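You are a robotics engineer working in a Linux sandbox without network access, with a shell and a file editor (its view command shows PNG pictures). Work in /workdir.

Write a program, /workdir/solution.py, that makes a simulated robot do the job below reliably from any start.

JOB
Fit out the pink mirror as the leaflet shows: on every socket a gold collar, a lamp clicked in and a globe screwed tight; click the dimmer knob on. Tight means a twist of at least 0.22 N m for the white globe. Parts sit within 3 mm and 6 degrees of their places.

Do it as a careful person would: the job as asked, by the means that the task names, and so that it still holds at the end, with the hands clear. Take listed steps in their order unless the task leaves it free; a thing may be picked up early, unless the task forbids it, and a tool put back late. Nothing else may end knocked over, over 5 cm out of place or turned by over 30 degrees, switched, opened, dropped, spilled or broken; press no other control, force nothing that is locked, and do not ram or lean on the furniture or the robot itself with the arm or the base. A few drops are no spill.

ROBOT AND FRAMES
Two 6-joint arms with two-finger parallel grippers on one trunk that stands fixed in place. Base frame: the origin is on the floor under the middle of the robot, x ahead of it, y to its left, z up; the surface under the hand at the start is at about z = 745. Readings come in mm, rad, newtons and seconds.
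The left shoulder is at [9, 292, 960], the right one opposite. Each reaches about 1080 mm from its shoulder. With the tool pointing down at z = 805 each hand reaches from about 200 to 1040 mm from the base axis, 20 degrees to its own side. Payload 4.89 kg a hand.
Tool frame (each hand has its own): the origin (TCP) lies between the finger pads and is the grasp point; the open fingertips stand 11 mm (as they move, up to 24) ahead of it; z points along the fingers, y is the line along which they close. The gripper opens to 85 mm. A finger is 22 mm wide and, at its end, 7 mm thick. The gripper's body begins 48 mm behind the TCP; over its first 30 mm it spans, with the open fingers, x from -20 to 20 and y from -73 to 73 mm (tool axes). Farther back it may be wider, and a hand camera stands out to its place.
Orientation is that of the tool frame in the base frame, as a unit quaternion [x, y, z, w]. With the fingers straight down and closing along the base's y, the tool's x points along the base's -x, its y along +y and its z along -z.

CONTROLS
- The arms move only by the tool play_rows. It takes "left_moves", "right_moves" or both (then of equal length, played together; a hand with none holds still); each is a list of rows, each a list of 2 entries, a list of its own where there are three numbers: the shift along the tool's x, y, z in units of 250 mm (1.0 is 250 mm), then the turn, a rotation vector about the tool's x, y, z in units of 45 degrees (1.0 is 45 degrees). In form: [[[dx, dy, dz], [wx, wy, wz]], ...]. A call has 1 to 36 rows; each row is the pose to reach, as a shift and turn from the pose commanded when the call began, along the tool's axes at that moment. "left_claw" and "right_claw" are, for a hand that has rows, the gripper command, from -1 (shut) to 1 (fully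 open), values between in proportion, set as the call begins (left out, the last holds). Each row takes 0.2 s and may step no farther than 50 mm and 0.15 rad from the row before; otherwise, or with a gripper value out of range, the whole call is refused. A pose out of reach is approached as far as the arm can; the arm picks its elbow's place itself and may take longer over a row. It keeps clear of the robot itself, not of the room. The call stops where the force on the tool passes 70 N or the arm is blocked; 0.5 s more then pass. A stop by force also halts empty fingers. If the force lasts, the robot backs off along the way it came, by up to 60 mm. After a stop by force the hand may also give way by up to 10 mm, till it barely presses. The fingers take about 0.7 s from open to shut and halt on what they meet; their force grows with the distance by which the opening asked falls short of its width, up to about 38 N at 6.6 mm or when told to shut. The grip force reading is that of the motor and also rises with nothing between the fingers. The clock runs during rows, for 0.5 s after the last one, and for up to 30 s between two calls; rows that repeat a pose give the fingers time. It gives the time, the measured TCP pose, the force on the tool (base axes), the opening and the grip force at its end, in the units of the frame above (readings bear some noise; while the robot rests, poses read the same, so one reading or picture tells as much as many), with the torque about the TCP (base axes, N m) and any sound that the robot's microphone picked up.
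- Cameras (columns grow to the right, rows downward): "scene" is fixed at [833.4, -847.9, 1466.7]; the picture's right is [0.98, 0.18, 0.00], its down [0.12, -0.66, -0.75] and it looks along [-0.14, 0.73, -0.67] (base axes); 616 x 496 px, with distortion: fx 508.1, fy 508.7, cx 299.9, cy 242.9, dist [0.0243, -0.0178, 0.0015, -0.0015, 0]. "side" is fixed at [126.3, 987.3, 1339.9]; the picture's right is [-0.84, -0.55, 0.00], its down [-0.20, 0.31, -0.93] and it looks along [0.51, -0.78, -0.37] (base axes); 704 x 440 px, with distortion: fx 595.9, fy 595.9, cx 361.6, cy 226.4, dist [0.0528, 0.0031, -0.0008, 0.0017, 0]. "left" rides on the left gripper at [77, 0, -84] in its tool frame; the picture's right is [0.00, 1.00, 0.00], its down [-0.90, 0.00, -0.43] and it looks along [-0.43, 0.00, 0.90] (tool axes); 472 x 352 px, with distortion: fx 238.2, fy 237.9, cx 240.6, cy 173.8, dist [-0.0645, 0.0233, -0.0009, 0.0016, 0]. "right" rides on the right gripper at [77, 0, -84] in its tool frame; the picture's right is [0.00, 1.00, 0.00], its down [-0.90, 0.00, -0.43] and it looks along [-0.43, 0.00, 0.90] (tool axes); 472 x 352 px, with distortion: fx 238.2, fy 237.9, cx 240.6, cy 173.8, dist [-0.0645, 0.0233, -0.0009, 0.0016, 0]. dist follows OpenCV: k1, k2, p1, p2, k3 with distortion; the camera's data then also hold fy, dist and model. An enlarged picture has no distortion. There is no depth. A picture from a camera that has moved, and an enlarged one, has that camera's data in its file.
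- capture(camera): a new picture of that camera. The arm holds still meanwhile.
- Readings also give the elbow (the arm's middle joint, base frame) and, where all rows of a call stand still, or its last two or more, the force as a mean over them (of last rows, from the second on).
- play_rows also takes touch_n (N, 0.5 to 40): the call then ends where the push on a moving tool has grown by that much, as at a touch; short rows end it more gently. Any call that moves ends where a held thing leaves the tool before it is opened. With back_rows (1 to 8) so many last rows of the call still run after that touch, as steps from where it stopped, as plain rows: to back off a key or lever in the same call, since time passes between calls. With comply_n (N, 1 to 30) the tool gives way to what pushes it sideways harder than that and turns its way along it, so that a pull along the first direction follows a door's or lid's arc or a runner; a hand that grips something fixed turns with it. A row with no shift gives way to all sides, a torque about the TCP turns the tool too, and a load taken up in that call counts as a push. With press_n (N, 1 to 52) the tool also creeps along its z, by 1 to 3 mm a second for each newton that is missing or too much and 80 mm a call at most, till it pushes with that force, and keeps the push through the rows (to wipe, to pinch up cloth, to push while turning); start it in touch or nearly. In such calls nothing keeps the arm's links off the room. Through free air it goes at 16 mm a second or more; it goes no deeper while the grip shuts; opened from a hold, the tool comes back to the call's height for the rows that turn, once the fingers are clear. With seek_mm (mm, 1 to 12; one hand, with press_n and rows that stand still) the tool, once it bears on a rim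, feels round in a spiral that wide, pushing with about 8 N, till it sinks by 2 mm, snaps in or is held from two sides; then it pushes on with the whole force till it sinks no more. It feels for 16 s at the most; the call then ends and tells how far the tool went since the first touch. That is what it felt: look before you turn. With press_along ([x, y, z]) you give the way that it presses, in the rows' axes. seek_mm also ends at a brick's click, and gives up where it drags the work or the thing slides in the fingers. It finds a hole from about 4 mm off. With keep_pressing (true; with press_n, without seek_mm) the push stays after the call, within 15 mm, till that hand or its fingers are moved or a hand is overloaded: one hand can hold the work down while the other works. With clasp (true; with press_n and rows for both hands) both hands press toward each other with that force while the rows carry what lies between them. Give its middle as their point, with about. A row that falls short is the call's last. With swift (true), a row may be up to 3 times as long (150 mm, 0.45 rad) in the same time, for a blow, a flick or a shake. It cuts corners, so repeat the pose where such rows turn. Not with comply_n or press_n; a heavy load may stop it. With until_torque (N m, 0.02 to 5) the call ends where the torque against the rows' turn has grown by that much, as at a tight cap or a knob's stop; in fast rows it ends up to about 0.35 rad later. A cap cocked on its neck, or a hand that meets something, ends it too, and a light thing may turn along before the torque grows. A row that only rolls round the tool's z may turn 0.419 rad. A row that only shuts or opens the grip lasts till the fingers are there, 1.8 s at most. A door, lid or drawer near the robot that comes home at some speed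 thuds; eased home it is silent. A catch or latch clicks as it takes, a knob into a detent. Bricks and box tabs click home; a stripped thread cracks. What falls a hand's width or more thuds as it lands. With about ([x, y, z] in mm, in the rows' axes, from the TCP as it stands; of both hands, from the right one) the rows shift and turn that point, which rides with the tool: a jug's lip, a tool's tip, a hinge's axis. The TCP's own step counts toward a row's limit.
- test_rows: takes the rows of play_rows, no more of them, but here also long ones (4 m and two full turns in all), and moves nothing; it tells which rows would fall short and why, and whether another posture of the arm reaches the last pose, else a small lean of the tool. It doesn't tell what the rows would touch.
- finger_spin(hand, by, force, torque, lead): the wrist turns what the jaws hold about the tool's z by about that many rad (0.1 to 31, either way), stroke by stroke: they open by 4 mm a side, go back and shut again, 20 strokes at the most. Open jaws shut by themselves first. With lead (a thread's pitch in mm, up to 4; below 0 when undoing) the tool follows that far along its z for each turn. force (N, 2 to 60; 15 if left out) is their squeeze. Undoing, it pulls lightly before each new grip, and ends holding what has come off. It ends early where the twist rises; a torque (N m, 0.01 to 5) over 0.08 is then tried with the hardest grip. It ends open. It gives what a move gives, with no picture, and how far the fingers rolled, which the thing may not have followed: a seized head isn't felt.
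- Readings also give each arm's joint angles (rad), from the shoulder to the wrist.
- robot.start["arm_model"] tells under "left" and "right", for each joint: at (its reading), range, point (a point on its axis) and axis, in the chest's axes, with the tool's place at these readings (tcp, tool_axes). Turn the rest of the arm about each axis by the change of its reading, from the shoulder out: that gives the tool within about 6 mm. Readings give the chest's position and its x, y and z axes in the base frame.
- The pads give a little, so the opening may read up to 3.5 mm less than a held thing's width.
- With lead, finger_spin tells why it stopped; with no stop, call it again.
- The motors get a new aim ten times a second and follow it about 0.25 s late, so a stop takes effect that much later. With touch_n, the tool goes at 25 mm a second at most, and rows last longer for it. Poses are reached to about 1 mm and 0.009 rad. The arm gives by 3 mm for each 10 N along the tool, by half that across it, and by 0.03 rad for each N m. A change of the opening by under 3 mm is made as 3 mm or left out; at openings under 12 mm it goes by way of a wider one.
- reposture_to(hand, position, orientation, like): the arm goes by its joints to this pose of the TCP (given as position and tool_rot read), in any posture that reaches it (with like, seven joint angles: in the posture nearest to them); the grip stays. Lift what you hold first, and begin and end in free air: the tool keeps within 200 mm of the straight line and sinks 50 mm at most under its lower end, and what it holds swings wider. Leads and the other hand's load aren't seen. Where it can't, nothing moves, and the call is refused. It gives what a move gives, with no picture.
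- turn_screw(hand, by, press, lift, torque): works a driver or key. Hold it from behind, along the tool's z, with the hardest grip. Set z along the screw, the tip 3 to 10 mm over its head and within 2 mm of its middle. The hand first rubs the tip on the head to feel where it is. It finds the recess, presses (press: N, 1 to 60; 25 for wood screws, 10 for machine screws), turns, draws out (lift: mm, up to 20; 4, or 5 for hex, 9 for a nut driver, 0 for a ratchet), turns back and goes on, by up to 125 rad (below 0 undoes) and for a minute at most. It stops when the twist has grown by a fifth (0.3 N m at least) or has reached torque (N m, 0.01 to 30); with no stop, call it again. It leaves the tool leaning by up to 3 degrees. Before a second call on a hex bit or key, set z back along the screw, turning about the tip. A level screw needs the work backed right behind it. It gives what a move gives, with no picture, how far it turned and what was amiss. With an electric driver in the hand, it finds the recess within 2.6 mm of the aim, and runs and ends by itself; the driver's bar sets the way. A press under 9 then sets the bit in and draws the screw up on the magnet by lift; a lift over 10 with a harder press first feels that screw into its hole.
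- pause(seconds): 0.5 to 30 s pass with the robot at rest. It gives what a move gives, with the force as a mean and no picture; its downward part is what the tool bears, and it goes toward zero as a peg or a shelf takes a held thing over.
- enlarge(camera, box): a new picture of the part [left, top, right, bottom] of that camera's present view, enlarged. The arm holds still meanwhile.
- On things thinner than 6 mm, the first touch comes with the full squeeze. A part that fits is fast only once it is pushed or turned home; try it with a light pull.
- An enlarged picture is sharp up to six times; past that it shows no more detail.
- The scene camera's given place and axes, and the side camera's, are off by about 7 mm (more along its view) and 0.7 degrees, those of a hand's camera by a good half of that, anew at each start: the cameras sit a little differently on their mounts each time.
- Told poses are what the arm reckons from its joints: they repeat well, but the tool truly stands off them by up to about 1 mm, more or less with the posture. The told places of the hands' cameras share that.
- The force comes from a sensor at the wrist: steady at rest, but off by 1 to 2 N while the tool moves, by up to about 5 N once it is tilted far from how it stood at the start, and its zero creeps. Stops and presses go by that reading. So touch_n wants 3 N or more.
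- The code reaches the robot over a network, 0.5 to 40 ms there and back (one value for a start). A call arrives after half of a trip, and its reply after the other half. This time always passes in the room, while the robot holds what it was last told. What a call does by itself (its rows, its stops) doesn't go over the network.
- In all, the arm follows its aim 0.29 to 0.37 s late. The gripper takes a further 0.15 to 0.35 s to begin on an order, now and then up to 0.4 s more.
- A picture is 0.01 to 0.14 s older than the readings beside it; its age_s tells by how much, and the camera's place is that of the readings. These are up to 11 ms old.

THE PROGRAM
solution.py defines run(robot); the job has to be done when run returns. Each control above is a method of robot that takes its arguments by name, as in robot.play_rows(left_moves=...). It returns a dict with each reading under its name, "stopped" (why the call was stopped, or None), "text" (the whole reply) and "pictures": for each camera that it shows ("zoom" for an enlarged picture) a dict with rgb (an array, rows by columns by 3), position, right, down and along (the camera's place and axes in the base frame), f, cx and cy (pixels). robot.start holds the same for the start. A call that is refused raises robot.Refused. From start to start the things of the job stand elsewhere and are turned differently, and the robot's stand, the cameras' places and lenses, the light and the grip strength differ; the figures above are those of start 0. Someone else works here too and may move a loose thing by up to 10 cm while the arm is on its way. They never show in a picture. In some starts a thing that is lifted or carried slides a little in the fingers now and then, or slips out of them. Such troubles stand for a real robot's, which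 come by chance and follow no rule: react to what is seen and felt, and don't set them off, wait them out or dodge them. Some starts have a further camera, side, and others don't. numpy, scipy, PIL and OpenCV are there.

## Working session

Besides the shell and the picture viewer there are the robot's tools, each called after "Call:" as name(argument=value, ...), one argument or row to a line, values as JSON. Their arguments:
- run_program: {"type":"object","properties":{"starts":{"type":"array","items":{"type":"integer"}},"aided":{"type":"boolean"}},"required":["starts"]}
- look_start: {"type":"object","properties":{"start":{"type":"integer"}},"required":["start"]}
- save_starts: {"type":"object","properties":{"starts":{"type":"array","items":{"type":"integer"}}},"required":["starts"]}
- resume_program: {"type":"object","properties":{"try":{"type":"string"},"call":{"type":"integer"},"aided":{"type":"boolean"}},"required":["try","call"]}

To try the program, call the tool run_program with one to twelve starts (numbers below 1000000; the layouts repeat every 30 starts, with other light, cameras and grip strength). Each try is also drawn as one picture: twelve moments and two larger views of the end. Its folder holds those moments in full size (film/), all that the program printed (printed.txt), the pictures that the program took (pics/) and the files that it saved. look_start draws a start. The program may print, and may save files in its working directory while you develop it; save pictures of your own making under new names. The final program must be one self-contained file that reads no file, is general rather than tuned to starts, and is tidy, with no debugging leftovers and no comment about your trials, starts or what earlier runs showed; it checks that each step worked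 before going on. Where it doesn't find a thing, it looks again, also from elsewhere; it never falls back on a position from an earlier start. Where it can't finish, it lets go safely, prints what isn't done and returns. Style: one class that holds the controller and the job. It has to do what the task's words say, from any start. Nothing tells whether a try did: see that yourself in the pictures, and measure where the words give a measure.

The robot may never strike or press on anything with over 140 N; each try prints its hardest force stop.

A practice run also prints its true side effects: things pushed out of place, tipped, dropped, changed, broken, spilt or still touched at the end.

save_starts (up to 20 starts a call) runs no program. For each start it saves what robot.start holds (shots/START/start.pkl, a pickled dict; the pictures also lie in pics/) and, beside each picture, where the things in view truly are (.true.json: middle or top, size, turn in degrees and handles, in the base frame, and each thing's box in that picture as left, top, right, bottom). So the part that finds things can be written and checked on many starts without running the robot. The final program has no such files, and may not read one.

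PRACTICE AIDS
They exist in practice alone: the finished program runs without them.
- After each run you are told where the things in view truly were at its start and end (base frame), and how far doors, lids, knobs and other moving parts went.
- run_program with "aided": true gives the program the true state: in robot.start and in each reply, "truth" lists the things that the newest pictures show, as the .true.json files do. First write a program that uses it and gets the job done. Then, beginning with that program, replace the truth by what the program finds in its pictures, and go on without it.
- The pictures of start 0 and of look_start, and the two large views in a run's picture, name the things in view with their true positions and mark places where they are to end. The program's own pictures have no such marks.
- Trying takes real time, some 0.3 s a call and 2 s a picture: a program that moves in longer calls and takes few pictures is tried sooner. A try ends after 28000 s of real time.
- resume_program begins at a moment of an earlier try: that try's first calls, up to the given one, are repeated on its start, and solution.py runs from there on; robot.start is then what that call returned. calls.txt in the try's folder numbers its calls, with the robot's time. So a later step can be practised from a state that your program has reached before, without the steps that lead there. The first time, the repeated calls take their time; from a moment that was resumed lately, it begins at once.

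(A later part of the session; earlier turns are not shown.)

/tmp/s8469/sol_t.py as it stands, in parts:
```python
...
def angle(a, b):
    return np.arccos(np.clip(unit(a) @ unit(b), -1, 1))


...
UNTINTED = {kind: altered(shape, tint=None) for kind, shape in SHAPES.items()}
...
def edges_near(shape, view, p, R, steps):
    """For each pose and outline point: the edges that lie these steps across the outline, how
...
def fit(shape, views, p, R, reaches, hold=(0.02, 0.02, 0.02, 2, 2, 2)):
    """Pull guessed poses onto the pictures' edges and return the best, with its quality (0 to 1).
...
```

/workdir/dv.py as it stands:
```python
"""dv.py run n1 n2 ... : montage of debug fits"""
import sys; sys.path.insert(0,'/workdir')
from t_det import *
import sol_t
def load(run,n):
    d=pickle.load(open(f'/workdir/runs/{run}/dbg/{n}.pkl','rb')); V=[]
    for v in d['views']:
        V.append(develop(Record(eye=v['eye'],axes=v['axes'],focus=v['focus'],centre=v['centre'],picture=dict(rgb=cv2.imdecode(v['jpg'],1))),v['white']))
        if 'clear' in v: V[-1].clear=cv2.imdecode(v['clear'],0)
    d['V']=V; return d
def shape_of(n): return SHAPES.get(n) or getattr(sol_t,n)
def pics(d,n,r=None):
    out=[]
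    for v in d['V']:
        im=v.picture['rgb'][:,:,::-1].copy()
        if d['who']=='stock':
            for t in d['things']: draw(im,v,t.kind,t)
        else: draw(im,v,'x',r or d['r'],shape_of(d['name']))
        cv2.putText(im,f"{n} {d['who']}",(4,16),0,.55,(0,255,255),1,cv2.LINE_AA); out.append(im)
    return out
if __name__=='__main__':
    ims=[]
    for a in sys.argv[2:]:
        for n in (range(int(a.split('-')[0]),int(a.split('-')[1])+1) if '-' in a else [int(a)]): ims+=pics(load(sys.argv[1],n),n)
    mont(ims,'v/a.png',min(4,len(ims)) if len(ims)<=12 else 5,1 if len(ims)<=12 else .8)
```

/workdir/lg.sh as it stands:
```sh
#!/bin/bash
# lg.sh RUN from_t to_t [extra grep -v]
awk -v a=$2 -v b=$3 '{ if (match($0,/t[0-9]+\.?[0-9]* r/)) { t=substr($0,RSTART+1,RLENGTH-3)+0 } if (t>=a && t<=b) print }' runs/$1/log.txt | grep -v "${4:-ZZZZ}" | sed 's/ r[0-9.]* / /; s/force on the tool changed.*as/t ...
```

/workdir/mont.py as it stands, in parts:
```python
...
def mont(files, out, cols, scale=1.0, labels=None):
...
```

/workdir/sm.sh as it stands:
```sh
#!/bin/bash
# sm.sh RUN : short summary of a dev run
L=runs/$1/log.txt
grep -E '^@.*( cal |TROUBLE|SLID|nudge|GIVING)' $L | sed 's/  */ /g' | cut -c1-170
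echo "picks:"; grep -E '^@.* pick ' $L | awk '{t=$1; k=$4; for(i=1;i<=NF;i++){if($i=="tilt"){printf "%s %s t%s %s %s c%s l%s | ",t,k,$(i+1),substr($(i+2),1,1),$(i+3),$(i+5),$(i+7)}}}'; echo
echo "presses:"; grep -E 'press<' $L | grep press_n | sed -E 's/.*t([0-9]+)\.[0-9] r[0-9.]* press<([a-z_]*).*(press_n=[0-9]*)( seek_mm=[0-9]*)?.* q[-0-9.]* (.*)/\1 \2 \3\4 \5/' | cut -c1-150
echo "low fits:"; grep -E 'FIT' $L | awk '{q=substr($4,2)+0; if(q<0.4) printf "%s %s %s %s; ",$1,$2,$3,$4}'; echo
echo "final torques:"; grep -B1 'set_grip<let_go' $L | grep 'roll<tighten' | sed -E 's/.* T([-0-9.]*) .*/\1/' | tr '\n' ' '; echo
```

Call:
run_program(
  starts=[31,35,38,39,40,42],
)

```text
start 31: the program ran to its end; ended at 1266 s after 802 calls; force stops 0; side effects: none; picture: runs/037_start31/film.png
truly, at the start (base frame, mm): pink vanity mirror middle [605.0, 10.0, 779.0], turned -90.0 degrees; gold collar middle [720.0, 264.0, 758.0], turned 179.0 degrees; gold collar middle [575.0, 250.0, 758.0], turned -1.0 degrees; gold collar middle [740.0, 201.0, 758.0], turned -179.0 degrees; gold collar middle [656.0, 355.0, 758.0], turned -90.0 degrees; gold collar middle [644.0, 292.0, 758.0], turned 150.0 degrees; gold collar middle [639.0, 204.0, 758.0], turned 75.0 degrees; yellow lamp capsule middle [581.0, 320.0, 761.0], turned -133.0 degrees; white globe middle [727.0, -192.0, 775.0], turned 170.0 degrees; yellow lamp capsule middle [804.0, 328.0, 752.0], turned -35.0 degrees; white globe middle [611.0, -299.0, 775.0], turned -122.0 degrees; yellow lamp capsule middle [796.0, 276.0, 754.0], turned -85.0 degrees; white globe middle [714.0, -293.0, 775.0], turned 26.0 degrees; yellow lamp capsule middle [480.0, 204.0, 761.0], turned -1.0 degrees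; white globe middle [625.0, -190.0, 781.0], turned -90.0 degrees; yellow lamp capsule middle [437.0, 321.0, 752.0], turned -163.0 degrees
truly, at the end (base frame, mm): pink vanity mirror middle [604.0, 9.0, 779.0], turned -90.0 degrees; gold collar middle [604.0, 123.0, 788.0], turned 166.0 degrees; gold collar middle [682.0, 123.0, 788.0], turned -21.0 degrees; gold collar middle [603.0, -107.0, 788.0], turned 152.0 degrees; gold collar middle [527.0, 124.0, 788.0], turned -123.0 degrees; gold collar middle [525.0, -106.0, 788.0], turned 146.0 degrees; gold collar middle [682.0, -107.0, 788.0], turned 56.0 degrees; yellow lamp capsule middle [683.0, 123.0, 814.0], turned 88.0 degrees; white globe middle [683.0, 123.0, 820.0], turned -143.0 degrees; yellow lamp capsule middle [605.0, 124.0, 814.0], turned 91.0 degrees; white globe middle [605.0, 124.0, 820.0], turned -148.0 degrees; yellow lamp capsule middle [527.0, 124.0, 814.0], turned -90.0 degrees; white globe middle [526.0, -106.0, 820.0], turned -165.0 degrees; yellow lamp capsule middle [526.0, -106.0, 814.0], turned 90.0 degrees; white globe middle [682.0, -107.0, 820.0], turned -21.0 degrees; yellow lamp capsule middle [604.0, -106.0, 814.0], turned 89.0 degrees
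The mirror is fitted out.
sim 1266.2 real 1302 mishaps 0

start 35: the program ran to its end; ended at 1325 s after 792 calls; force stops 0; side effects: none; picture: runs/037_start35/film.png
truly, at the start (base frame, mm): pink vanity mirror middle [655.0, 110.0, 779.0], turned -90.0 degrees; gold collar middle [839.0, 465.0, 757.0], turned 76.0 degrees; gold collar middle [807.0, 375.0, 758.0], turned -143.0 degrees; gold collar middle [780.0, 311.0, 758.0], turned -90.0 degrees; gold collar middle [675.0, 493.0, 758.0], turned 46.0 degrees; gold collar middle [706.0, 383.0, 758.0], turned -90.0 degrees; gold collar middle [706.0, 311.0, 758.0], turned -90.0 degrees; yellow lamp capsule middle [646.0, 423.0, 761.0], turned 137.0 degrees; white globe middle [807.0, -106.0, 775.0], turned 173.0 degrees; yellow lamp capsule middle [786.0, 480.0, 761.0], turned 93.0 degrees; white globe middle [679.0, -321.0, 766.0], turned -38.0 degrees; yellow lamp capsule middle [657.0, 387.0, 761.0], turned -97.0 degrees; white globe middle [798.0, -175.0, 775.0], turned 132.0 degrees; yellow lamp capsule middle [491.0, 304.0, 752.0], turned 139.0 degrees; white globe middle [675.0, -90.0, 781.0], turned -90.0 degrees; yellow lamp capsule middle [598.0, 377.0, 761.0], turned -26.0 degrees
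truly, at the end (base frame, mm): pink vanity mirror middle [654.0, 114.0, 779.0], turned -90.0 degrees; gold collar middle [577.0, 229.0, 788.0], turned 54.0 degrees; gold collar middle [733.0, 229.0, 788.0], turned -160.0 degrees; gold collar middle [732.0, -1.0, 788.0], turned -107.0 degrees; gold collar middle [575.0, 0.0, 788.0], turned -82.0 degrees; gold collar middle [654.0, -1.0, 788.0], turned -126.0 degrees; gold collar middle [655.0, 229.0, 788.0], turned -94.0 degrees; yellow lamp capsule middle [654.0, -1.0, 814.0], turned 89.0 degrees; white globe middle [576.0, -1.0, 820.0], turned -122.0 degrees; yellow lamp capsule middle [732.0, -1.0, 814.0], turned 89.0 degrees; white globe middle [577.0, 229.0, 820.0], turned -110.0 degrees; yellow lamp capsule middle [655.0, 229.0, 814.0], turned 91.0 degrees; white globe middle [654.0, -1.0, 820.0], turned -124.0 degrees; yellow lamp capsule middle [577.0, 229.0, 814.0], turned 91.0 degrees; white globe middle [733.0, 229.0, 820.0], turned 31.0 degrees; yellow lamp capsule middle [576.0, -1.0, 814.0], turned 90.0 degrees
The mirror is fitted out.
sim 1324.6 real 1410 mishaps 1

start 38: the program ran to its end; ended at 1238 s after 788 calls; force stops 0; side effects: none; picture: runs/037_start38/film.png
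truly, at the start (base frame, mm): pink vanity mirror middle [705.0, -40.0, 779.0], turned -90.0 degrees; gold collar middle [830.0, 305.0, 758.0], turned -90.0 degrees; gold collar middle [792.0, 226.0, 758.0], turned -115.0 degrees; gold collar middle [858.0, 135.0, 758.0], turned 80.0 degrees; gold collar middle [733.0, 333.0, 758.0], turned -123.0 degrees; gold collar middle [729.0, 247.0, 758.0], turned -2.0 degrees; gold collar middle [756.0, 161.0, 758.0], turned -90.0 degrees; yellow lamp capsule middle [872.0, 333.0, 761.0], turned -7.0 degrees; white globe middle [810.0, -240.0, 781.0], turned -90.0 degrees; yellow lamp capsule middle [704.0, 362.0, 752.0], turned -101.0 degrees; white globe middle [874.0, -316.0, 775.0], turned 127.0 degrees; yellow lamp capsule middle [903.0, 240.0, 752.0], turned -21.0 degrees; white globe middle [710.0, -397.0, 775.0], turned 68.0 degrees; yellow lamp capsule middle [575.0, 379.0, 753.0], turned -120.0 degrees; white globe middle [725.0, -240.0, 781.0], turned -90.0 degrees; yellow lamp capsule middle [527.0, 302.0, 752.0], turned 131.0 degrees
truly, at the end (base frame, mm): pink vanity mirror middle [705.0, -40.0, 779.0], turned -90.0 degrees; gold collar middle [627.0, -156.0, 788.0], turned -120.0 degrees; gold collar middle [783.0, 75.0, 788.0], turned -126.0 degrees; gold collar middle [705.0, 75.0, 788.0], turned 66.0 degrees; gold collar middle [628.0, 75.0, 788.0], turned -138.0 degrees; gold collar middle [705.0, -156.0, 788.0], turned -28.0 degrees; gold collar middle [782.0, -156.0, 788.0], turned -115.0 degrees; yellow lamp capsule middle [705.0, 75.0, 814.0], turned 91.0 degrees; white globe middle [783.0, -156.0, 820.0], turned -23.0 degrees; yellow lamp capsule middle [627.0, -155.0, 814.0], turned 90.0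 degrees; white globe middle [705.0, 75.0, 820.0], turned -146.0 degrees; yellow lamp capsule middle [627.0, 75.0, 814.0], turned 90.0 degrees; white globe middle [705.0, -155.0, 820.0], turned -162.0 degrees; yellow lamp capsule middle [783.0, -156.0, 814.0], turned 89.0 degrees; white globe middle [783.0, 74.0, 820.0], turned -9.0 degrees; yellow lamp capsule middle [783.0, 74.0, 814.0], turned -91.0 degrees
The mirror is fitted out.
sim 1238.2 real 1286 mishaps 0

start 39: the program ran to its end; ended at 1327 s after 827 calls; force stops 0; side effects: none; picture: runs/037_start39/film.png
truly, at the start (base frame, mm): pink vanity mirror middle [714.0, -29.0, 779.0], turned -1.0 degrees; gold collar middle [823.0, 321.0, 758.0], turned 136.0 degrees; gold collar middle [895.0, 309.0, 756.0], turned -125.0 degrees; gold collar middle [830.0, 211.0, 758.0], turned -90.0 degrees; gold collar middle [756.0, 355.0, 758.0], turned -90.0 degrees; gold collar middle [756.0, 283.0, 758.0], turned -90.0 degrees; gold collar middle [749.0, 222.0, 758.0], turned 158.0 degrees; yellow lamp capsule middle [698.0, 323.0, 761.0], turned 161.0 degrees; white globe middle [837.0, -190.0, 775.0], turned 9.0 degrees; yellow lamp capsule middle [699.0, 381.0, 761.0], turned 85.0 degrees; white globe middle [860.0, -308.0, 775.0], turned -134.0 degrees; yellow lamp capsule middle [682.0, 177.0, 761.0], turned -14.0 degrees; white globe middle [883.0, -404.0, 766.0], turned 158.0 degrees; yellow lamp capsule middle [637.0, 134.0, 761.0], turned -33.0 degrees; white globe middle [753.0, -202.0, 775.0], turned -96.0 degrees; yellow lamp capsule middle [518.0, 137.0, 752.0], turned 157.0 degrees
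truly, at the end (base frame, mm): pink vanity mirror middle [713.0, -29.0, 779.0], turned -1.0 degrees; gold collar middle [600.0, 51.0, 788.0], turned 101.0 degrees; gold collar middle [827.0, -109.0, 788.0], turned -178.0 degrees; gold collar middle [829.0, 46.0, 788.0], turned -101.0 degrees; gold collar middle [828.0, -31.0, 788.0], turned -120.0 degrees; gold collar middle [596.0, -104.0, 788.0], turned -119.0 degrees; gold collar middle [599.0, -27.0, 788.0], turned 163.0 degrees; yellow lamp capsule middle [598.0, -27.0, 814.0], turned -177.0 degrees; white globe middle [596.0, -105.0, 820.0], turned 63.0 degrees; yellow lamp capsule middle [596.0, -105.0, 814.0], turned 178.0 degrees; white globe middle [598.0, -27.0, 820.0], turned 173.0 degrees; yellow lamp capsule middle [600.0, 51.0, 814.0], turned 179.0 degrees; white globe middle [828.0, -31.0, 820.0], turned -142.0 degrees; yellow lamp capsule middle [826.0, -109.0, 814.0], turned 178.0 degrees; white globe middle [829.0, 47.0, 820.0], turned -120.0 degrees; yellow lamp capsule middle [829.0, 47.0, 814.0], turned 179.0 degrees
Mishap: the globe lies badly in the left hand
Letting go: there is no free spot for the globe
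Mishap: the globe is not where it was
The mirror is fitted out.
sim 1327.1 real 1315 mishaps 2

start 40: the program ran to its end; ended at 1249 s after 785 calls; force stops 0; side effects: none; picture: runs/037_start40/film.png
truly, at the start (base frame, mm): pink vanity mirror middle [705.0, -90.0, 779.0], turned -90.0 degrees; gold collar middle [872.0, 259.0, 758.0], turned -4.0 degrees; gold collar middle [877.0, 190.0, 758.0], turned 164.0 degrees; gold collar middle [830.0, 111.0, 758.0], turned -90.0 degrees; gold collar middle [797.0, 256.0, 758.0], turned 97.0 degrees; gold collar middle [756.0, 183.0, 758.0], turned -90.0 degrees; gold collar middle [756.0, 111.0, 758.0], turned -90.0 degrees; yellow lamp capsule middle [651.0, 351.0, 753.0], turned -69.0 degrees; white globe middle [810.0, -290.0, 781.0], turned -90.0 degrees; yellow lamp capsule middle [710.0, 165.0, 761.0], turned 111.0 degrees; white globe middle [790.0, -509.0, 766.0], turned 22.0 degrees; yellow lamp capsule middle [688.0, 219.0, 761.0], turned -18.0 degrees; white globe middle [755.0, -423.0, 775.0], turned 170.0 degrees; yellow lamp capsule middle [575.0, 91.0, 761.0], turned -147.0 degrees; white globe middle [740.0, -289.0, 775.0], turned -45.0 degrees; yellow lamp capsule middle [651.0, 260.0, 761.0], turned -157.0 degrees
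truly, at the end (base frame, mm): pink vanity mirror middle [705.0, -92.0, 779.0], turned -90.0 degrees; gold collar middle [704.0, -206.0, 788.0], turned -32.0 degrees; gold collar middle [782.0, 23.0, 788.0], turned 150.0 degrees; gold collar middle [626.0, 24.0, 788.0], turned -110.0 degrees; gold collar middle [626.0, -206.0, 788.0], turned 63.0 degrees; gold collar middle [704.0, 23.0, 788.0], turned -106.0 degrees; gold collar middle [782.0, -207.0, 788.0], turned -104.0 degrees; yellow lamp capsule middle [783.0, -207.0, 814.0], turned -90.0 degrees; white globe middle [783.0, -207.0, 820.0], turned -25.0 degrees; yellow lamp capsule middle [783.0, 23.0, 814.0], turned -91.0 degrees; white globe middle [705.0, 23.0, 820.0], turned -148.0 degrees; yellow lamp capsule middle [705.0, -207.0, 814.0], turned -90.0 degrees; white globe middle [627.0, -207.0, 820.0], turned -164.0 degrees; yellow lamp capsule middle [705.0, 23.0, 814.0], turned -90.0 degrees; white globe middle [783.0, 23.0, 820.0], turned -141.0 degrees; yellow lamp capsule middle [627.0, 23.0, 814.0], turned -88.0 degrees
The mirror is fitted out.
sim 1249.3 real 1218 mishaps 0

start 42: the program ran to its end; ended at 1366 s after 838 calls; force stops 0; side effects: none; picture: runs/037_start42/film.png
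truly, at the start (base frame, mm): pink vanity mirror middle [605.0, 10.0, 779.0], turned -90.0 degrees; gold collar middle [730.0, 355.0, 758.0], turned -90.0 degrees; gold collar middle [770.0, 289.0, 758.0], turned 52.0 degrees; gold collar middle [747.0, 214.0, 758.0], turned -91.0 degrees; gold collar middle [589.0, 400.0, 756.0], turned -172.0 degrees; gold collar middle [637.0, 278.0, 758.0], turned -97.0 degrees; gold collar middle [656.0, 211.0, 758.0], turned -90.0 degrees; yellow lamp capsule middle [618.0, 472.0, 753.0], turned 116.0 degrees; white globe middle [710.0, -190.0, 781.0], turned -90.0 degrees; yellow lamp capsule middle [661.0, 353.0, 761.0], turned 75.0 degrees; white globe middle [607.0, -253.0, 775.0], turned -15.0 degrees; yellow lamp capsule middle [588.0, 176.0, 761.0], turned 9.0 degrees; white globe middle [782.0, -411.0, 766.0], turned 37.0 degrees; yellow lamp capsule middle [425.0, 316.0, 753.0], turned -147.0 degrees; white globe middle [753.0, 21.0, 775.0], turned 83.0 degrees; yellow lamp capsule middle [485.0, 180.0, 761.0], turned -107.0 degrees
truly, at the end (base frame, mm): pink vanity mirror middle [605.0, 10.0, 779.0], turned -90.0 degrees; gold collar middle [527.0, 125.0, 788.0], turned -94.0 degrees; gold collar middle [604.0, -105.0, 788.0], turned 53.0 degrees; gold collar middle [604.0, 125.0, 788.0], turned -75.0 degrees; gold collar middle [526.0, -105.0, 788.0], turned -115.0 degrees; gold collar middle [683.0, -105.0, 788.0], turned -122.0 degrees; gold collar middle [683.0, 125.0, 788.0], turned -94.0 degrees; yellow lamp capsule middle [683.0, 125.0, 814.0], turned 90.0 degrees; white globe middle [683.0, 125.0, 820.0], turned 21.0 degrees; yellow lamp capsule middle [605.0, -105.0, 814.0], turned 90.0 degrees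; white globe middle [605.0, -105.0, 820.0], turned 122.0 degrees; yellow lamp capsule middle [527.0, 125.0, 814.0], turned -90.0 degrees; white globe middle [527.0, 125.0, 820.0], turned -122.0 degrees; yellow lamp capsule middle [683.0, -105.0, 814.0], turned 86.0 degrees; white globe middle [683.0, -105.0, 820.0], turned 116.0 degrees; yellow lamp capsule middle [527.0, -105.0, 814.0], turned -93.0 degrees
Mishap: the left hand was stopped: stopped in row 1 (left hand): the held thing left the tool; the commanded pose is now the measured one
Mishap: the knob is not where it was
Mishap: the knob is no longer there
Mishap: the knob is no longer there
The mirror is fitted out.
sim 1365.8 real 1430 mishaps 4
```

```bash
cd /workdir; for r in 35 39 42; do echo "== $r"; ./sm.sh 037_start$r; done
```

```text
== 35
@t28 r23 cal left [-1.6 -0.4 -3.8] [-0.4 -0.1 0. ] 753.5 [654. 110.6 753.5] -0.2934349951639206
@t53 r44 cal right [ 3.7 -0.8 2.5] [-0. -0. -0.1] 753.2 [655. 110.1 753.2] -0.040078419062187745
picks:
@t97 collar t0 l fit c-0.3 l0 | @t120 collar t0 l fit c-0.3 l0 | @t145 collar t0 l fit c-0.3 l0 | @t166 collar t0 l fit c-0.3 l0 | @t190 collar t24 l fit c2.6 l24 | @t213 collar t25 l fit c3.0 l25 | @t242 lamp t93 l pass c0.4 l0 | @t307 lamp t93 l pass c1.0 l0 | @t371 lamp t93 l pass c-0.1 l0 | @t424 lamp t93 r pass c10.9 l12 | @t485 lamp t93 r shift c1.8 l0 | @t516 lamp t93 l pass c0.1 l0 | @t572 lamp t93 l shift c3.7 l0 | @t594 lamp t93 l pass c0.1 l0 | @t694 globe t0 l fit c-0.3 l0 | @t781 globe t0 l fit c-0.3 l0 | @t877 globe t78 r pass c0.7 l12 | @t975 globe t79 r pass c0.7 l12 | @t1082 globe t79 r pass c1.2 l12 | @t1200 globe t78 r pass c2.3 l12 | @t1296 knob t0 r fit c-0.3 l0 | 
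presses:
291 click_in press_n=25  ['heard: snap']
355 click_in press_n=25  ['heard: snap']
413 click_in press_n=25  ['heard: snap']
468 click_in press_n=30 seek_mm=4 row 12 (left hand): it sank and bears again, or is held from two ['the left tool went since the first touch: [-0.1, 
556 click_in press_n=25  ['heard: snap']
650 click_in press_n=30 seek_mm=4  ['the right tool went since the first touch: [0.9, 2.0, -1.0]']
678 click_in press_n=25  ['heard: snap']
1017 set_globe_on press_n=8 seek_mm=4 row 12 (left hand): it sank and bears again, or is held from two ['the left tool went since the first touch: [-2
1133 set_globe_on press_n=8 seek_mm=4 row 12 (left hand): it sank and bears again, or is held from two ['the left tool went since the first touch: [-2
1315 click_in press_n=25  ['heard: snap']
low fits:
FIT88 has_slid lamp q0.38; FIT122 pick globe q0.39; 
final torques:
0.44 0.37 0.4 0.45 0.37 0.36 
== 39
@t28 r23 cal left [-2.9 6.2 0.9] [-0.4 0.5 0.3] 753.4000000000001 [713.4 -27.5 753.4] 89.21777561730588
@t54 r43 cal right [-1.1 -0.5 -4.2] [-0.2 -0.2 -0.1] 753.2 [713.5 -30. 753.2] 89.07065805879624
@t632 r539 TROUBLE RuntimeError the globe lies badly in the left hand
@t875 r765 TROUBLE RuntimeError the globe is not where it was
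picks:
@t97 collar t0 l fit c-0.3 l0 | @t120 collar t0 l fit c-0.3 l0 | @t142 collar t0 l fit c-0.3 l0 | @t164 collar t0 l fit c-0.3 l0 | @t186 collar t0 l fit c-0.3 l0 | @t210 collar t18 l shift c1.4 l12 | @t239 collar t0 r fit c-0.3 l0 | @t271 lamp t93 l pass c-0.0 l0 | @t324 lamp t93 r pass c-0.2 l0 | @t387 lamp t93 r pass c-0.1 l0 | @t443 lamp t93 r pass c-0.2 l0 | @t494 lamp t93 l pass c0.1 l0 | @t554 lamp t93 l pass c0.4 l0 | @t617 globe t77 l pass c3.0 l24 | @t667 globe t78 r pass c2.8 l12 | @t778 globe t0 r fit c-0.3 l0 | @t872 globe t76 l pass c0.9 l12 | @t888 globe t77 r pass c1.0 l12 | @t1003 globe t77 r pass c1.1 l12 | @t1098 globe t77 r pass c1.3 l12 | @t1211 globe t77 l pass c0.8 l12 | @t1301 knob t0 r fit c-0.3 l0 | 
presses:
313 click_in press_n=25  ['heard: snap']
370 click_in press_n=30 seek_mm=4 row 12 (left hand): it sank and bears again, or is held from two ['the left tool went since the first touch: [0.8, 0
425 click_in press_n=25  ['heard: snap']
483 click_in press_n=25  ['heard: snap']
538 click_in press_n=25  ['heard: snap']
602 click_in press_n=25  ['heard: snap']
1319 click_in press_n=25  ['heard: snap']
low fits:

final torques:
0.39 0.39 0.45 0.39 0.47 0.39 
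== 42
@t28 r23 cal left [ 0.4 -0.7 1.1] [0.1 0. 0.1] 753.6 [605. 11. 753.6] 0.12562135478180833
@t53 r45 cal right [ 1.3 1.1 -5.8] [-0.1 -0.2 -0.2] 753.4000000000001 [604. 9.6 753.4] -0.06949941755899192
@t164 r143 TROUBLE RuntimeError the left hand was stopped: stopped in row 1 (left hand): the held thing left the tool; the commanded pose is now the measured one
@t1302 r1340 TROUBLE RuntimeError the knob is not where it was
@t1314 r1354 TROUBLE RuntimeError the knob is no longer there
@t1326 r1364 TROUBLE RuntimeError the knob is no longer there
picks:
@t101 collar t0 r fit c-0.3 l0 | @t124 collar t0 l fit c-0.3 l0 | @t156 collar t0 l fit c-0.3 l0 | @t174 collar t0 l fit c-0.3 l0 | @t197 collar t0 l fit c-0.3 l0 | @t223 collar t0 l fit c-0.3 l0 | @t247 collar t17 l fit c2.9 l17 | @t278 lamp t93 l pass c-0.2 l0 | @t340 lamp t93 l pass c0.3 l0 | @t408 lamp t95 l pass c0.2 l0 | @t468 lamp t93 l pass c0.4 l0 | @t529 lamp t93 r shift c-0.2 l0 | @t552 lamp t93 r pass c-0.2 l0 | @t600 lamp t93 l shift c1.8 l0 | @t628 lamp t93 r pass c0.1 l0 | @t681 globe t0 l fit c-0.3 l0 | @t777 globe t80 l pass c0.6 l12 | @t886 globe t78 l pass c0.7 l12 | @t999 globe t79 l pass c0.8 l12 | @t1101 globe t78 r pass c0.8 l12 | @t1205 globe t76 r pass c1.1 l12 | @t1299 knob t0 l fit c-0.3 l0 | @t1338 knob t0 r fit c-0.3 l0 | 
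presses:
322 click_in press_n=30 seek_mm=4 row 12 (right hand): it sank and bears again, or is held from tw ['the right tool went since the first touch: [0.3, 
393 click_in press_n=30 seek_mm=4 row 12 (right hand): it sank and bears again, or is held from tw ['the right tool went since the first touch: [-0.3,
452 click_in press_n=25  ['heard: snap']
518 click_in press_n=30 seek_mm=4 row 12 (right hand): it sank and bears again, or is held from tw ['the right tool went since the first touch: [-1.0,
590 click_in press_n=30 seek_mm=4 row 12 (left hand): it sank and bears again, or is held from two ['the left tool went since the first touch: [-0.5, 
667 click_in press_n=30 seek_mm=4 row 12 (left hand): it sank and bears again, or is held from two ['the left tool went since the first touch: [0.1, -
1357 click_in press_n=25  ['heard: snap']
low fits:
FIT138 pick knob q0.04; 
final torques:
0.42 0.38 0.45 0.38 0.46 0.45 
```

```bash
cd /workdir && W=220 ./lg.sh 037_start39 615 668; nproc
```

```text
 #395 t615.7 travel<look_down l n22 claw=1.0 p[730.8 -162.7 916.8] F[-0.6 -0.9 0.9] T-0.02 w85.1/0 q-0.11 
 #397 t617.2 travel<look_down l n4 claw=1.0 p[779.3 -101.4 916.2] F[0.2 -1.1 0.7] T-0.02 w85.1/0 q-0.20 
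 STOCK87 g[ 749 -199 777] 77 q0.55; g[ 837 -193 775] 77 q0.52
@t617 pick globe [ 837.5 -192.7 775.1] tilt 77 left pass cost 3.0 lean 24 open 57 place 5
 #399 t620.1 travel<pick l n8 claw=0.34 p[834.3 -190.2 831.6] F[1.3 0.1 1.6] T-0.07 w57.3/0 q-0.51 
 FIT88 pick globe q0.55 d[-1.1 0.4 -0. ] tilt0.9
 #401 t622.8 feel<pick l n10 touch_n=5 p[834.8 -189.3 783.1] F[0.3 -0.7 1.4] T0.0 w57.3/0 q-0.51 
 #402 t624.6 set_grip<close_on l n1 claw=-1.0 p[834.8 -189.3 783.1] F[1.6 -0.7 1.7] T-0.07 w44.8/30 q-0.51 
 #403 t625.5 pick<pick l n1 p[834.5 -189.3 828.0] F[1.0 0.2 0.5] T-0.07 w44.8/31 q-0.51 
@t626 held left [27.5 12.1 3.8] axis [-51.8 -22.7 9.2] blade -22
 #404 t628.1 travel<hand_over l n10 p[536.6 -16.4 915.0] F[3.3 -0.5 2.6] T-0.44 w44.8/30 q-0.80 
 #405 t632.3 hand_over r n18 claw=0.46 p[538.3 -72.5 949.0] F[-0.7 -1.6 2.0] T-0.08 w62.4/0 q0.09 
 FIT89 gauge globe q0.70 d[ 5.4 -16. -18.6] tilt70.1
@t632 TROUBLE RuntimeError the globe lies badly in the left hand
 #408 t636.5 park<travel r n15 p[449.4 -740.0 958.9] F[-0.2 -1.1 0.7] T-0.03 w62.4/0 q-0.27 
 #409 t638.2 travel<set_down l n5 p[498.6 -11.4 829.2] F[2.1 -0.5 2.1] T-0.22 w44.8/30 q-0.36 
 #410 t641.0 feel<set_down l n11 touch_n=5 p[498.9 -11.7 777.4] F[1.9 -0.3 3.7] T-0.21 w44.8/30 q-0.36 
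 #411 t643.0 travel<set_down l n7 p[487.7 58.7 829.8] F[2.2 -0.5 2.1] T-0.21 w44.8/30 q-0.42 
 #412 t645.9 feel<set_down l n11 touch_n=5 p[488.3 58.0 777.4] F[2.1 -0.4 2.6] T-0.2 w44.8/30 q-0.42 
 #413 t648.1 travel<set_down l n8 p[488.5 -81.6 829.6] F[2.3 0.2 2.9] T-0.24 w44.8/31 q-0.31 
 #414 t651.0 feel<set_down l n11 touch_n=5 p[489.8 -81.3 777.6] F[1.7 -0.9 2.8] T-0.24 w44.8/31 q-0.31 
 #415 t652.2 set_grip<let_go l n1 claw=0.36 p[489.7 -81.4 778.1] F[2.3 -1.5 4.0] T-0.28 w57.9/0 q-0.31 
 #416 t653.2 let_go<free_hands l n2 p[489.2 -54.4 813.0] F[1.6 -0.8 2.3] T-0.2 w57.9/0 q-0.36 
 #417 t657.6 park<travel l n19 p[450.8 739.1 961.4] F[-0.5 -0.4 0.3] T-0.03 w57.9/0 q-0.27 
 #418 t661.9 travel<look_down r n18 claw=1.0 p[538.5 -8.1 999.8] F[0.1 -0.1 0.6] T-0.02 w85.1/0 q-0.90 
 STOCK90 g[486 -97 767] 82 q0.93
@t662 fit_one globe vacant [0 1 2 3 4 5] known 6 ck 661.9
 #420 t665.7 travel<look_down r n10 claw=1.0 p[799.5 -212.1 914.6] F[-0.4 -0.3 1.3] T-0.01 w85.1/0 q-0.71 
 #422 t667.1 travel<look_down r n4 claw=1.0 p[734.3 -148.9 914.9] F[-0.1 0.0 0.9] T-0.02 w85.1/0 q-0.61 
 STOCK91 g[ 749 -203 775] 78 q0.74
@t667 pick globe [ 748.7 -202.6 775. ] tilt 78 right pass cost 2.8 lean 12 open 57 place 1
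2
```

```bash
cd /workdir && python3 dv.py 037_start39 87 88 89 90
```

```text
(no output)
```

View /workdir/v/a.png

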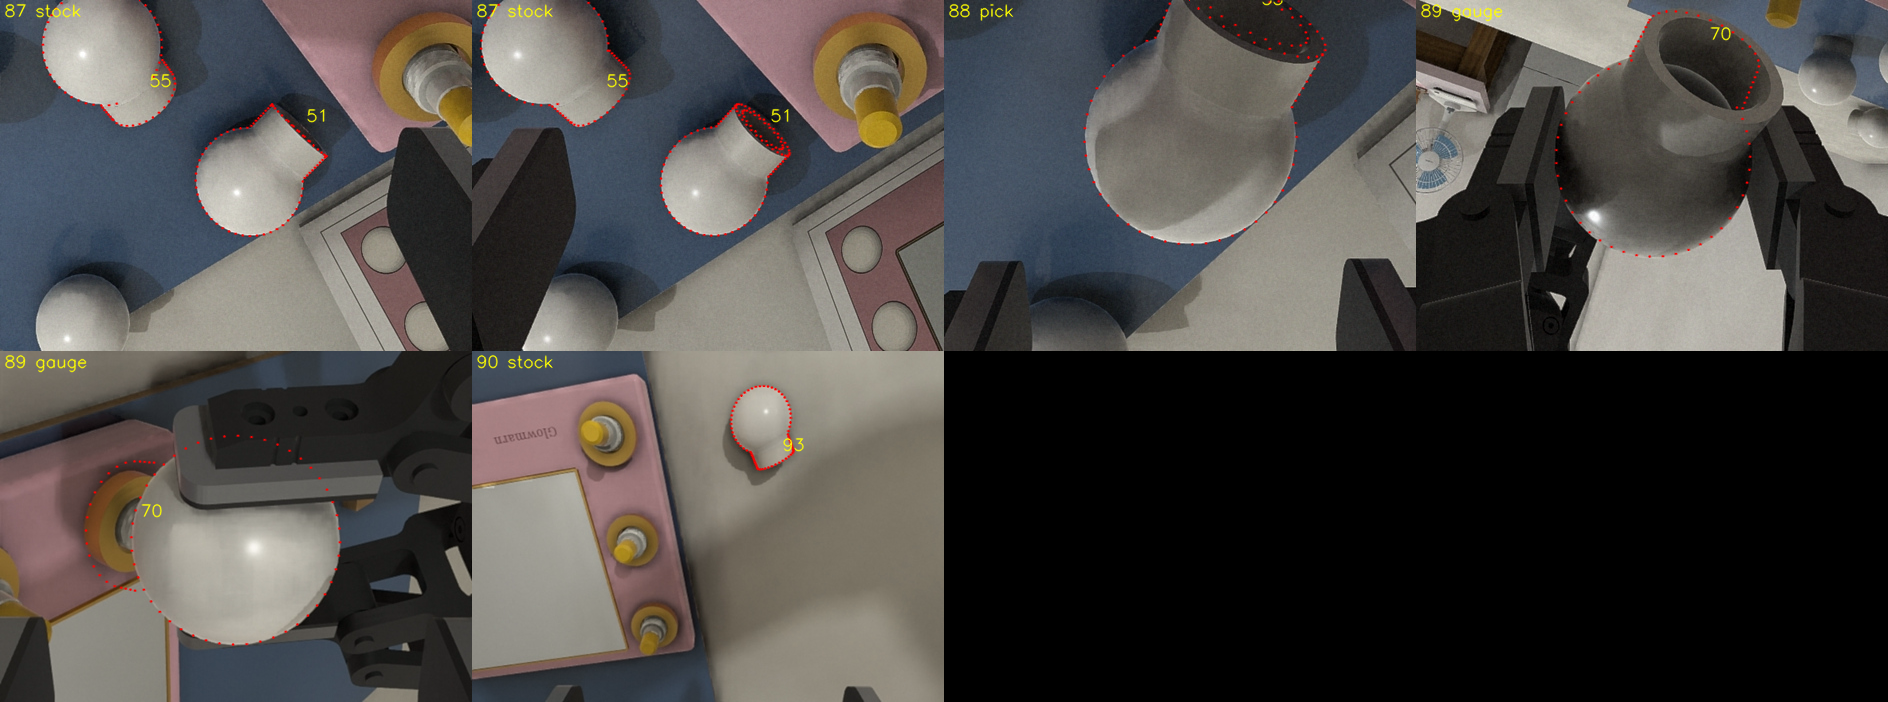

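```bash
cd /workdir && cat dv.py && cat ed.py && cat build.py
```

```text
"""dv.py run n1 n2 ... : montage of debug fits"""
import sys; sys.path.insert(0,'/workdir')
from t_det import *
import sol_t
def load(run,n):
    d=pickle.load(open(f'/workdir/runs/{run}/dbg/{n}.pkl','rb')); V=[]
    for v in d['views']:
        V.append(develop(Record(eye=v['eye'],axes=v['axes'],focus=v['focus'],centre=v['centre'],picture=dict(rgb=cv2.imdecode(v['jpg'],1))),v['white']))
        if 'clear' in v: V[-1].clear=cv2.imdecode(v['clear'],0)
    d['V']=V; return d
def shape_of(n): return SHAPES.get(n) or getattr(sol_t,n)
def pics(d,n,r=None):
    out=[]
    for v in d['V']:
        im=v.picture['rgb'][:,:,::-1].copy()
        if d['who']=='stock':
            for t in d['things']: draw(im,v,t.kind,t)
        else: draw(im,v,'x',r or d['r'],shape_of(d['name']))
        cv2.putText(im,f"{n} {d['who']}",(4,16),0,.55,(0,255,255),1,cv2.LINE_AA); out.append(im)
    return out
if __name__=='__main__':
    ims=[]
    for a in sys.argv[2:]:
        for n in (range(int(a.split('-')[0]),int(a.split('-')[1])+1) if '-' in a else [int(a)]): ims+=pics(load(sys.argv[1],n),n)
    mont(ims,'v/a.png',min(4,len(ims)) if len(ims)<=12 else 5,1 if len(ims)<=12 else .8)
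H,J,W,D='src/a_head.py','src/b_job.py','src/b_work.py','src/dev.py'
def sub(path, old, new):
    s=open(path).read()
    assert s.count(old)==1, (path, s.count(old), old[:70])
    open(path,'w').write(s.replace(old,new))
import sys
parts=['a_head','b_job','b_work']+sys.argv[1:]
open('/workdir/solution.py','w').write(''.join(open(f'/workdir/src/{p}.py').read() for p in parts))
```

```bash
cd /workdir && head -30 t_det.py; cat > t_neck.py <<'E'
import sys,glob,re
from dv import *
run,n=sys.argv[1],int(sys.argv[2])
d=load(run,n); sh=UNTINTED['globe']
p,R=d['p'],d['R']
mid=len(p)//2
print(len(p),'result',d['r'].quality,np.degrees(angle(d['r'].R[:,2],R[mid][:,2])))
res=[]
for i in range(len(p)):
    r=fit(sh,d['V'],p[i:i+1],R[i:i+1],(3,2,2,2))
    seen=sum(edges_near(sh,v,r.p[None],r.R[None],np.linspace(-1,1,5))[2].sum() for v in d['V'])
    res.append(((r.quality-.25)*seen,r.quality,seen,np.degrees(angle(r.R[:,2],R[mid][:,2])),r))
res.sort(key=lambda x:-x[0])
for x in res[:8]: print(np.round(x[:4],2))
print('near');near=[x for x in res if x[3]<30]
for x in near[:4]: print(np.round(x[:4],2))
mont(pics(d,n,res[0][4])+pics(d,n,near[0][4]),'v/a.png',4,1)
E
python3 t_neck.py 037_start39 89
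```

```text
import sys,pickle,time,os; sys.path.insert(0,'/workdir')
os.system('python3 /workdir/build.py dev && cp /workdir/solution.py /tmp/sol_t.py') if 0 else None
src=''.join(open(f'/workdir/src/{p}.py').read() for p in ('a_head','b_job','b_work'))
os.makedirs(f'/tmp/s{os.getpid()}',exist_ok=True); open(f'/tmp/s{os.getpid()}/sol_t.py','w').write(src); sys.path.insert(0,f'/tmp/s{os.getpid()}')
from sol_t import *
from mont import mont
from tr import truth
np.set_printoptions(precision=1,suppress=True,linewidth=200)
COL=dict(collar=(0,0,255),lamp=(255,0,255),globe=(0,0,255),knob=(0,255,0),holder=(255,255,0))
def draw(im,v,kind,t,shape=None):
    L,_,s=outline(shape or SHAPES[kind],(t.R.T@(v.eye-t.p))[None])[:3]
    for u in project(v,L[s>0]@t.R.T+t.p): cv2.circle(im,tuple((u*16).astype(int)),10,COL.get(kind,(0,0,255)),-1,cv2.LINE_AA,4)
    u=project(v,t.p).astype(int); cv2.putText(im,'%d'%(t.quality*100),tuple(u+[8,-8]),0,.55,(0,255,255),1,cv2.LINE_AA)
def job(D):
    j=MirrorFitter(Record(start=D['start']))
    for k in('arms','level','mat','mirror'): setattr(j,k,D[k])
    return j
def views(j,r): return [develop(place_camera(p,j.arms[r['hand']].mount),j.arms[r['hand']].white) for p in r['pics']]
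if __name__=='__main__':
    D=pickle.load(open(f'runs/{sys.argv[1]}/data.pkl','rb')); j=job(D); ims=[]
    a,b=map(int,sys.argv[2:4])
    for r in D['rec'][a:b]:
        V=views(j,r); j.things=[]; t0=time.time(); j.take_stock(V,r['centre'],r['half']); im=V[0].picture['rgb'][:,:,::-1].copy(); print('%.1f'%(time.time()-t0),end=' ')
        for t in j.things: draw(im,V[0],t.kind,t)
        ims.append(im)
    mont(ims,'v/a.png',4,1)
289 result 0.7011463721407707 55.3685254196598
[ 47.    0.7 108.   55.9]
[ 47.    0.7 107.   55.5]
[ 46.9   0.7 112.    1.8]
[ 46.7   0.7 108.   55.4]
[ 46.5   0.7 110.   55.7]
[ 46.5   0.7 111.    1.2]
[ 46.5   0.7 105.   46.5]
[ 46.4   0.7 112.    2.3]
near
[ 46.9   0.7 112.    1.8]
[ 46.5   0.7 111.    1.2]
[ 46.4   0.7 112.    2.3]
[ 46.2   0.7 111.    3.8]
```

View /workdir/v/a.png

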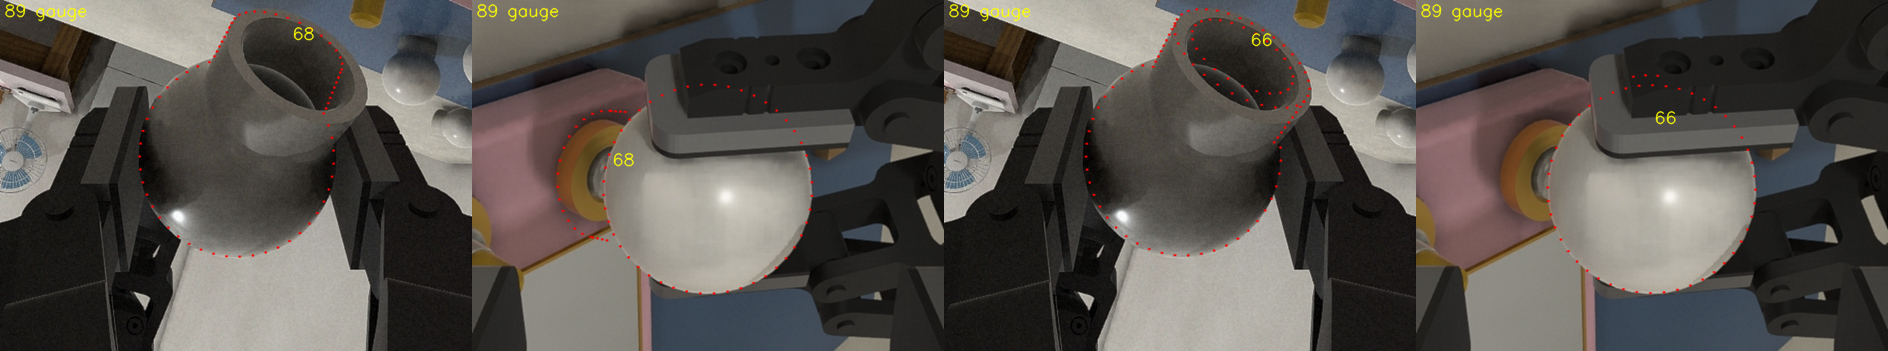

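```bash
cd /workdir && cat > t_neck2.py <<'E'
import sys,glob,re
from dv import *
sh=UNTINTED['globe']
for L in sorted(glob.glob('runs/0[23]*/log.txt')):
    run=L.split('/')[1]
    for m in re.finditer(r'FIT(\d+) gauge globe q(\S+)',open(L).read()):
        n=int(m[1]); d=load(run,n); p,R=d['p'],d['R']
        if len(p)!=289: continue
        mid=144
        a=np.degrees(angle(d['r'].R[:,2],R[mid][:,2]))
        if a<10: print('.',end=''); continue
        near=[i for i in range(289) if angle(R[i][:,2],R[mid][:,2])<0.21]
        r=fit(sh,d['V'],p[near],R[near],(3,2,2,2)); w=fit(sh,d['V'],p,R,(3,2,2,2))
        print('\n',run,n,'wide q%.2f %.0f deg; near q%.2f %.0f deg'%(w.quality,np.degrees(angle(w.R[:,2],R[mid][:,2])),r.quality,np.degrees(angle(r.R[:,2],R[mid][:,2]))),end=' ')
E
python3 t_neck2.py
```

```text
....
 021_start63 111 wide q0.72 18 deg; near q0.71 15 deg 
 021_start63 112 wide q0.72 14 deg; near q0.72 14 deg 
 021_start63 118 wide q0.73 20 deg; near q0.71 17 deg 
 021_start63 119 wide q0.80 20 deg; near q0.56 14 deg 
 021_start63 125 wide q0.73 15 deg; near q0.73 15 deg .
 022_start37 87 wide q0.81 20 deg; near q0.50 13 deg 
 022_start37 93 wide q0.69 9 deg; near q0.67 6 deg 
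 022_start37 96 wide q0.65 12 deg; near q0.65 12 deg 
 022_start37 97 wide q0.78 12 deg; near q0.78 12 deg .
 022_start37 104 wide q0.66 17 deg; near q0.49 12 deg 
 022_start37 110 wide q0.68 2 deg; near q0.68 4 deg 
 022_start37 113 wide q0.67 18 deg; near q0.66 14 deg 
 022_start37 114 wide q0.68 12 deg; near q0.68 12 deg 
 022_start37 120 wide q0.69 24 deg; near q0.65 20 deg 
 022_start37 121 wide q0.68 15 deg; near q0.68 15 deg 
 022_start37 127 wide q0.70 22 deg; near q0.67 18 deg 
 022_start37 128 wide q0.67 14 deg; near q0.67 14 deg ........................................................................
 032_start56 122 wide q0.73 20 deg; near q0.67 15 deg ................
 036_start34 123 wide q0.80 42 deg; near q0.62 17 deg 
 036_start34 126 wide q0.75 19 deg; near q0.66 13 deg ............................................
 037_start39 89 wide q0.67 4 deg; near q0.67 1 deg .................................
```

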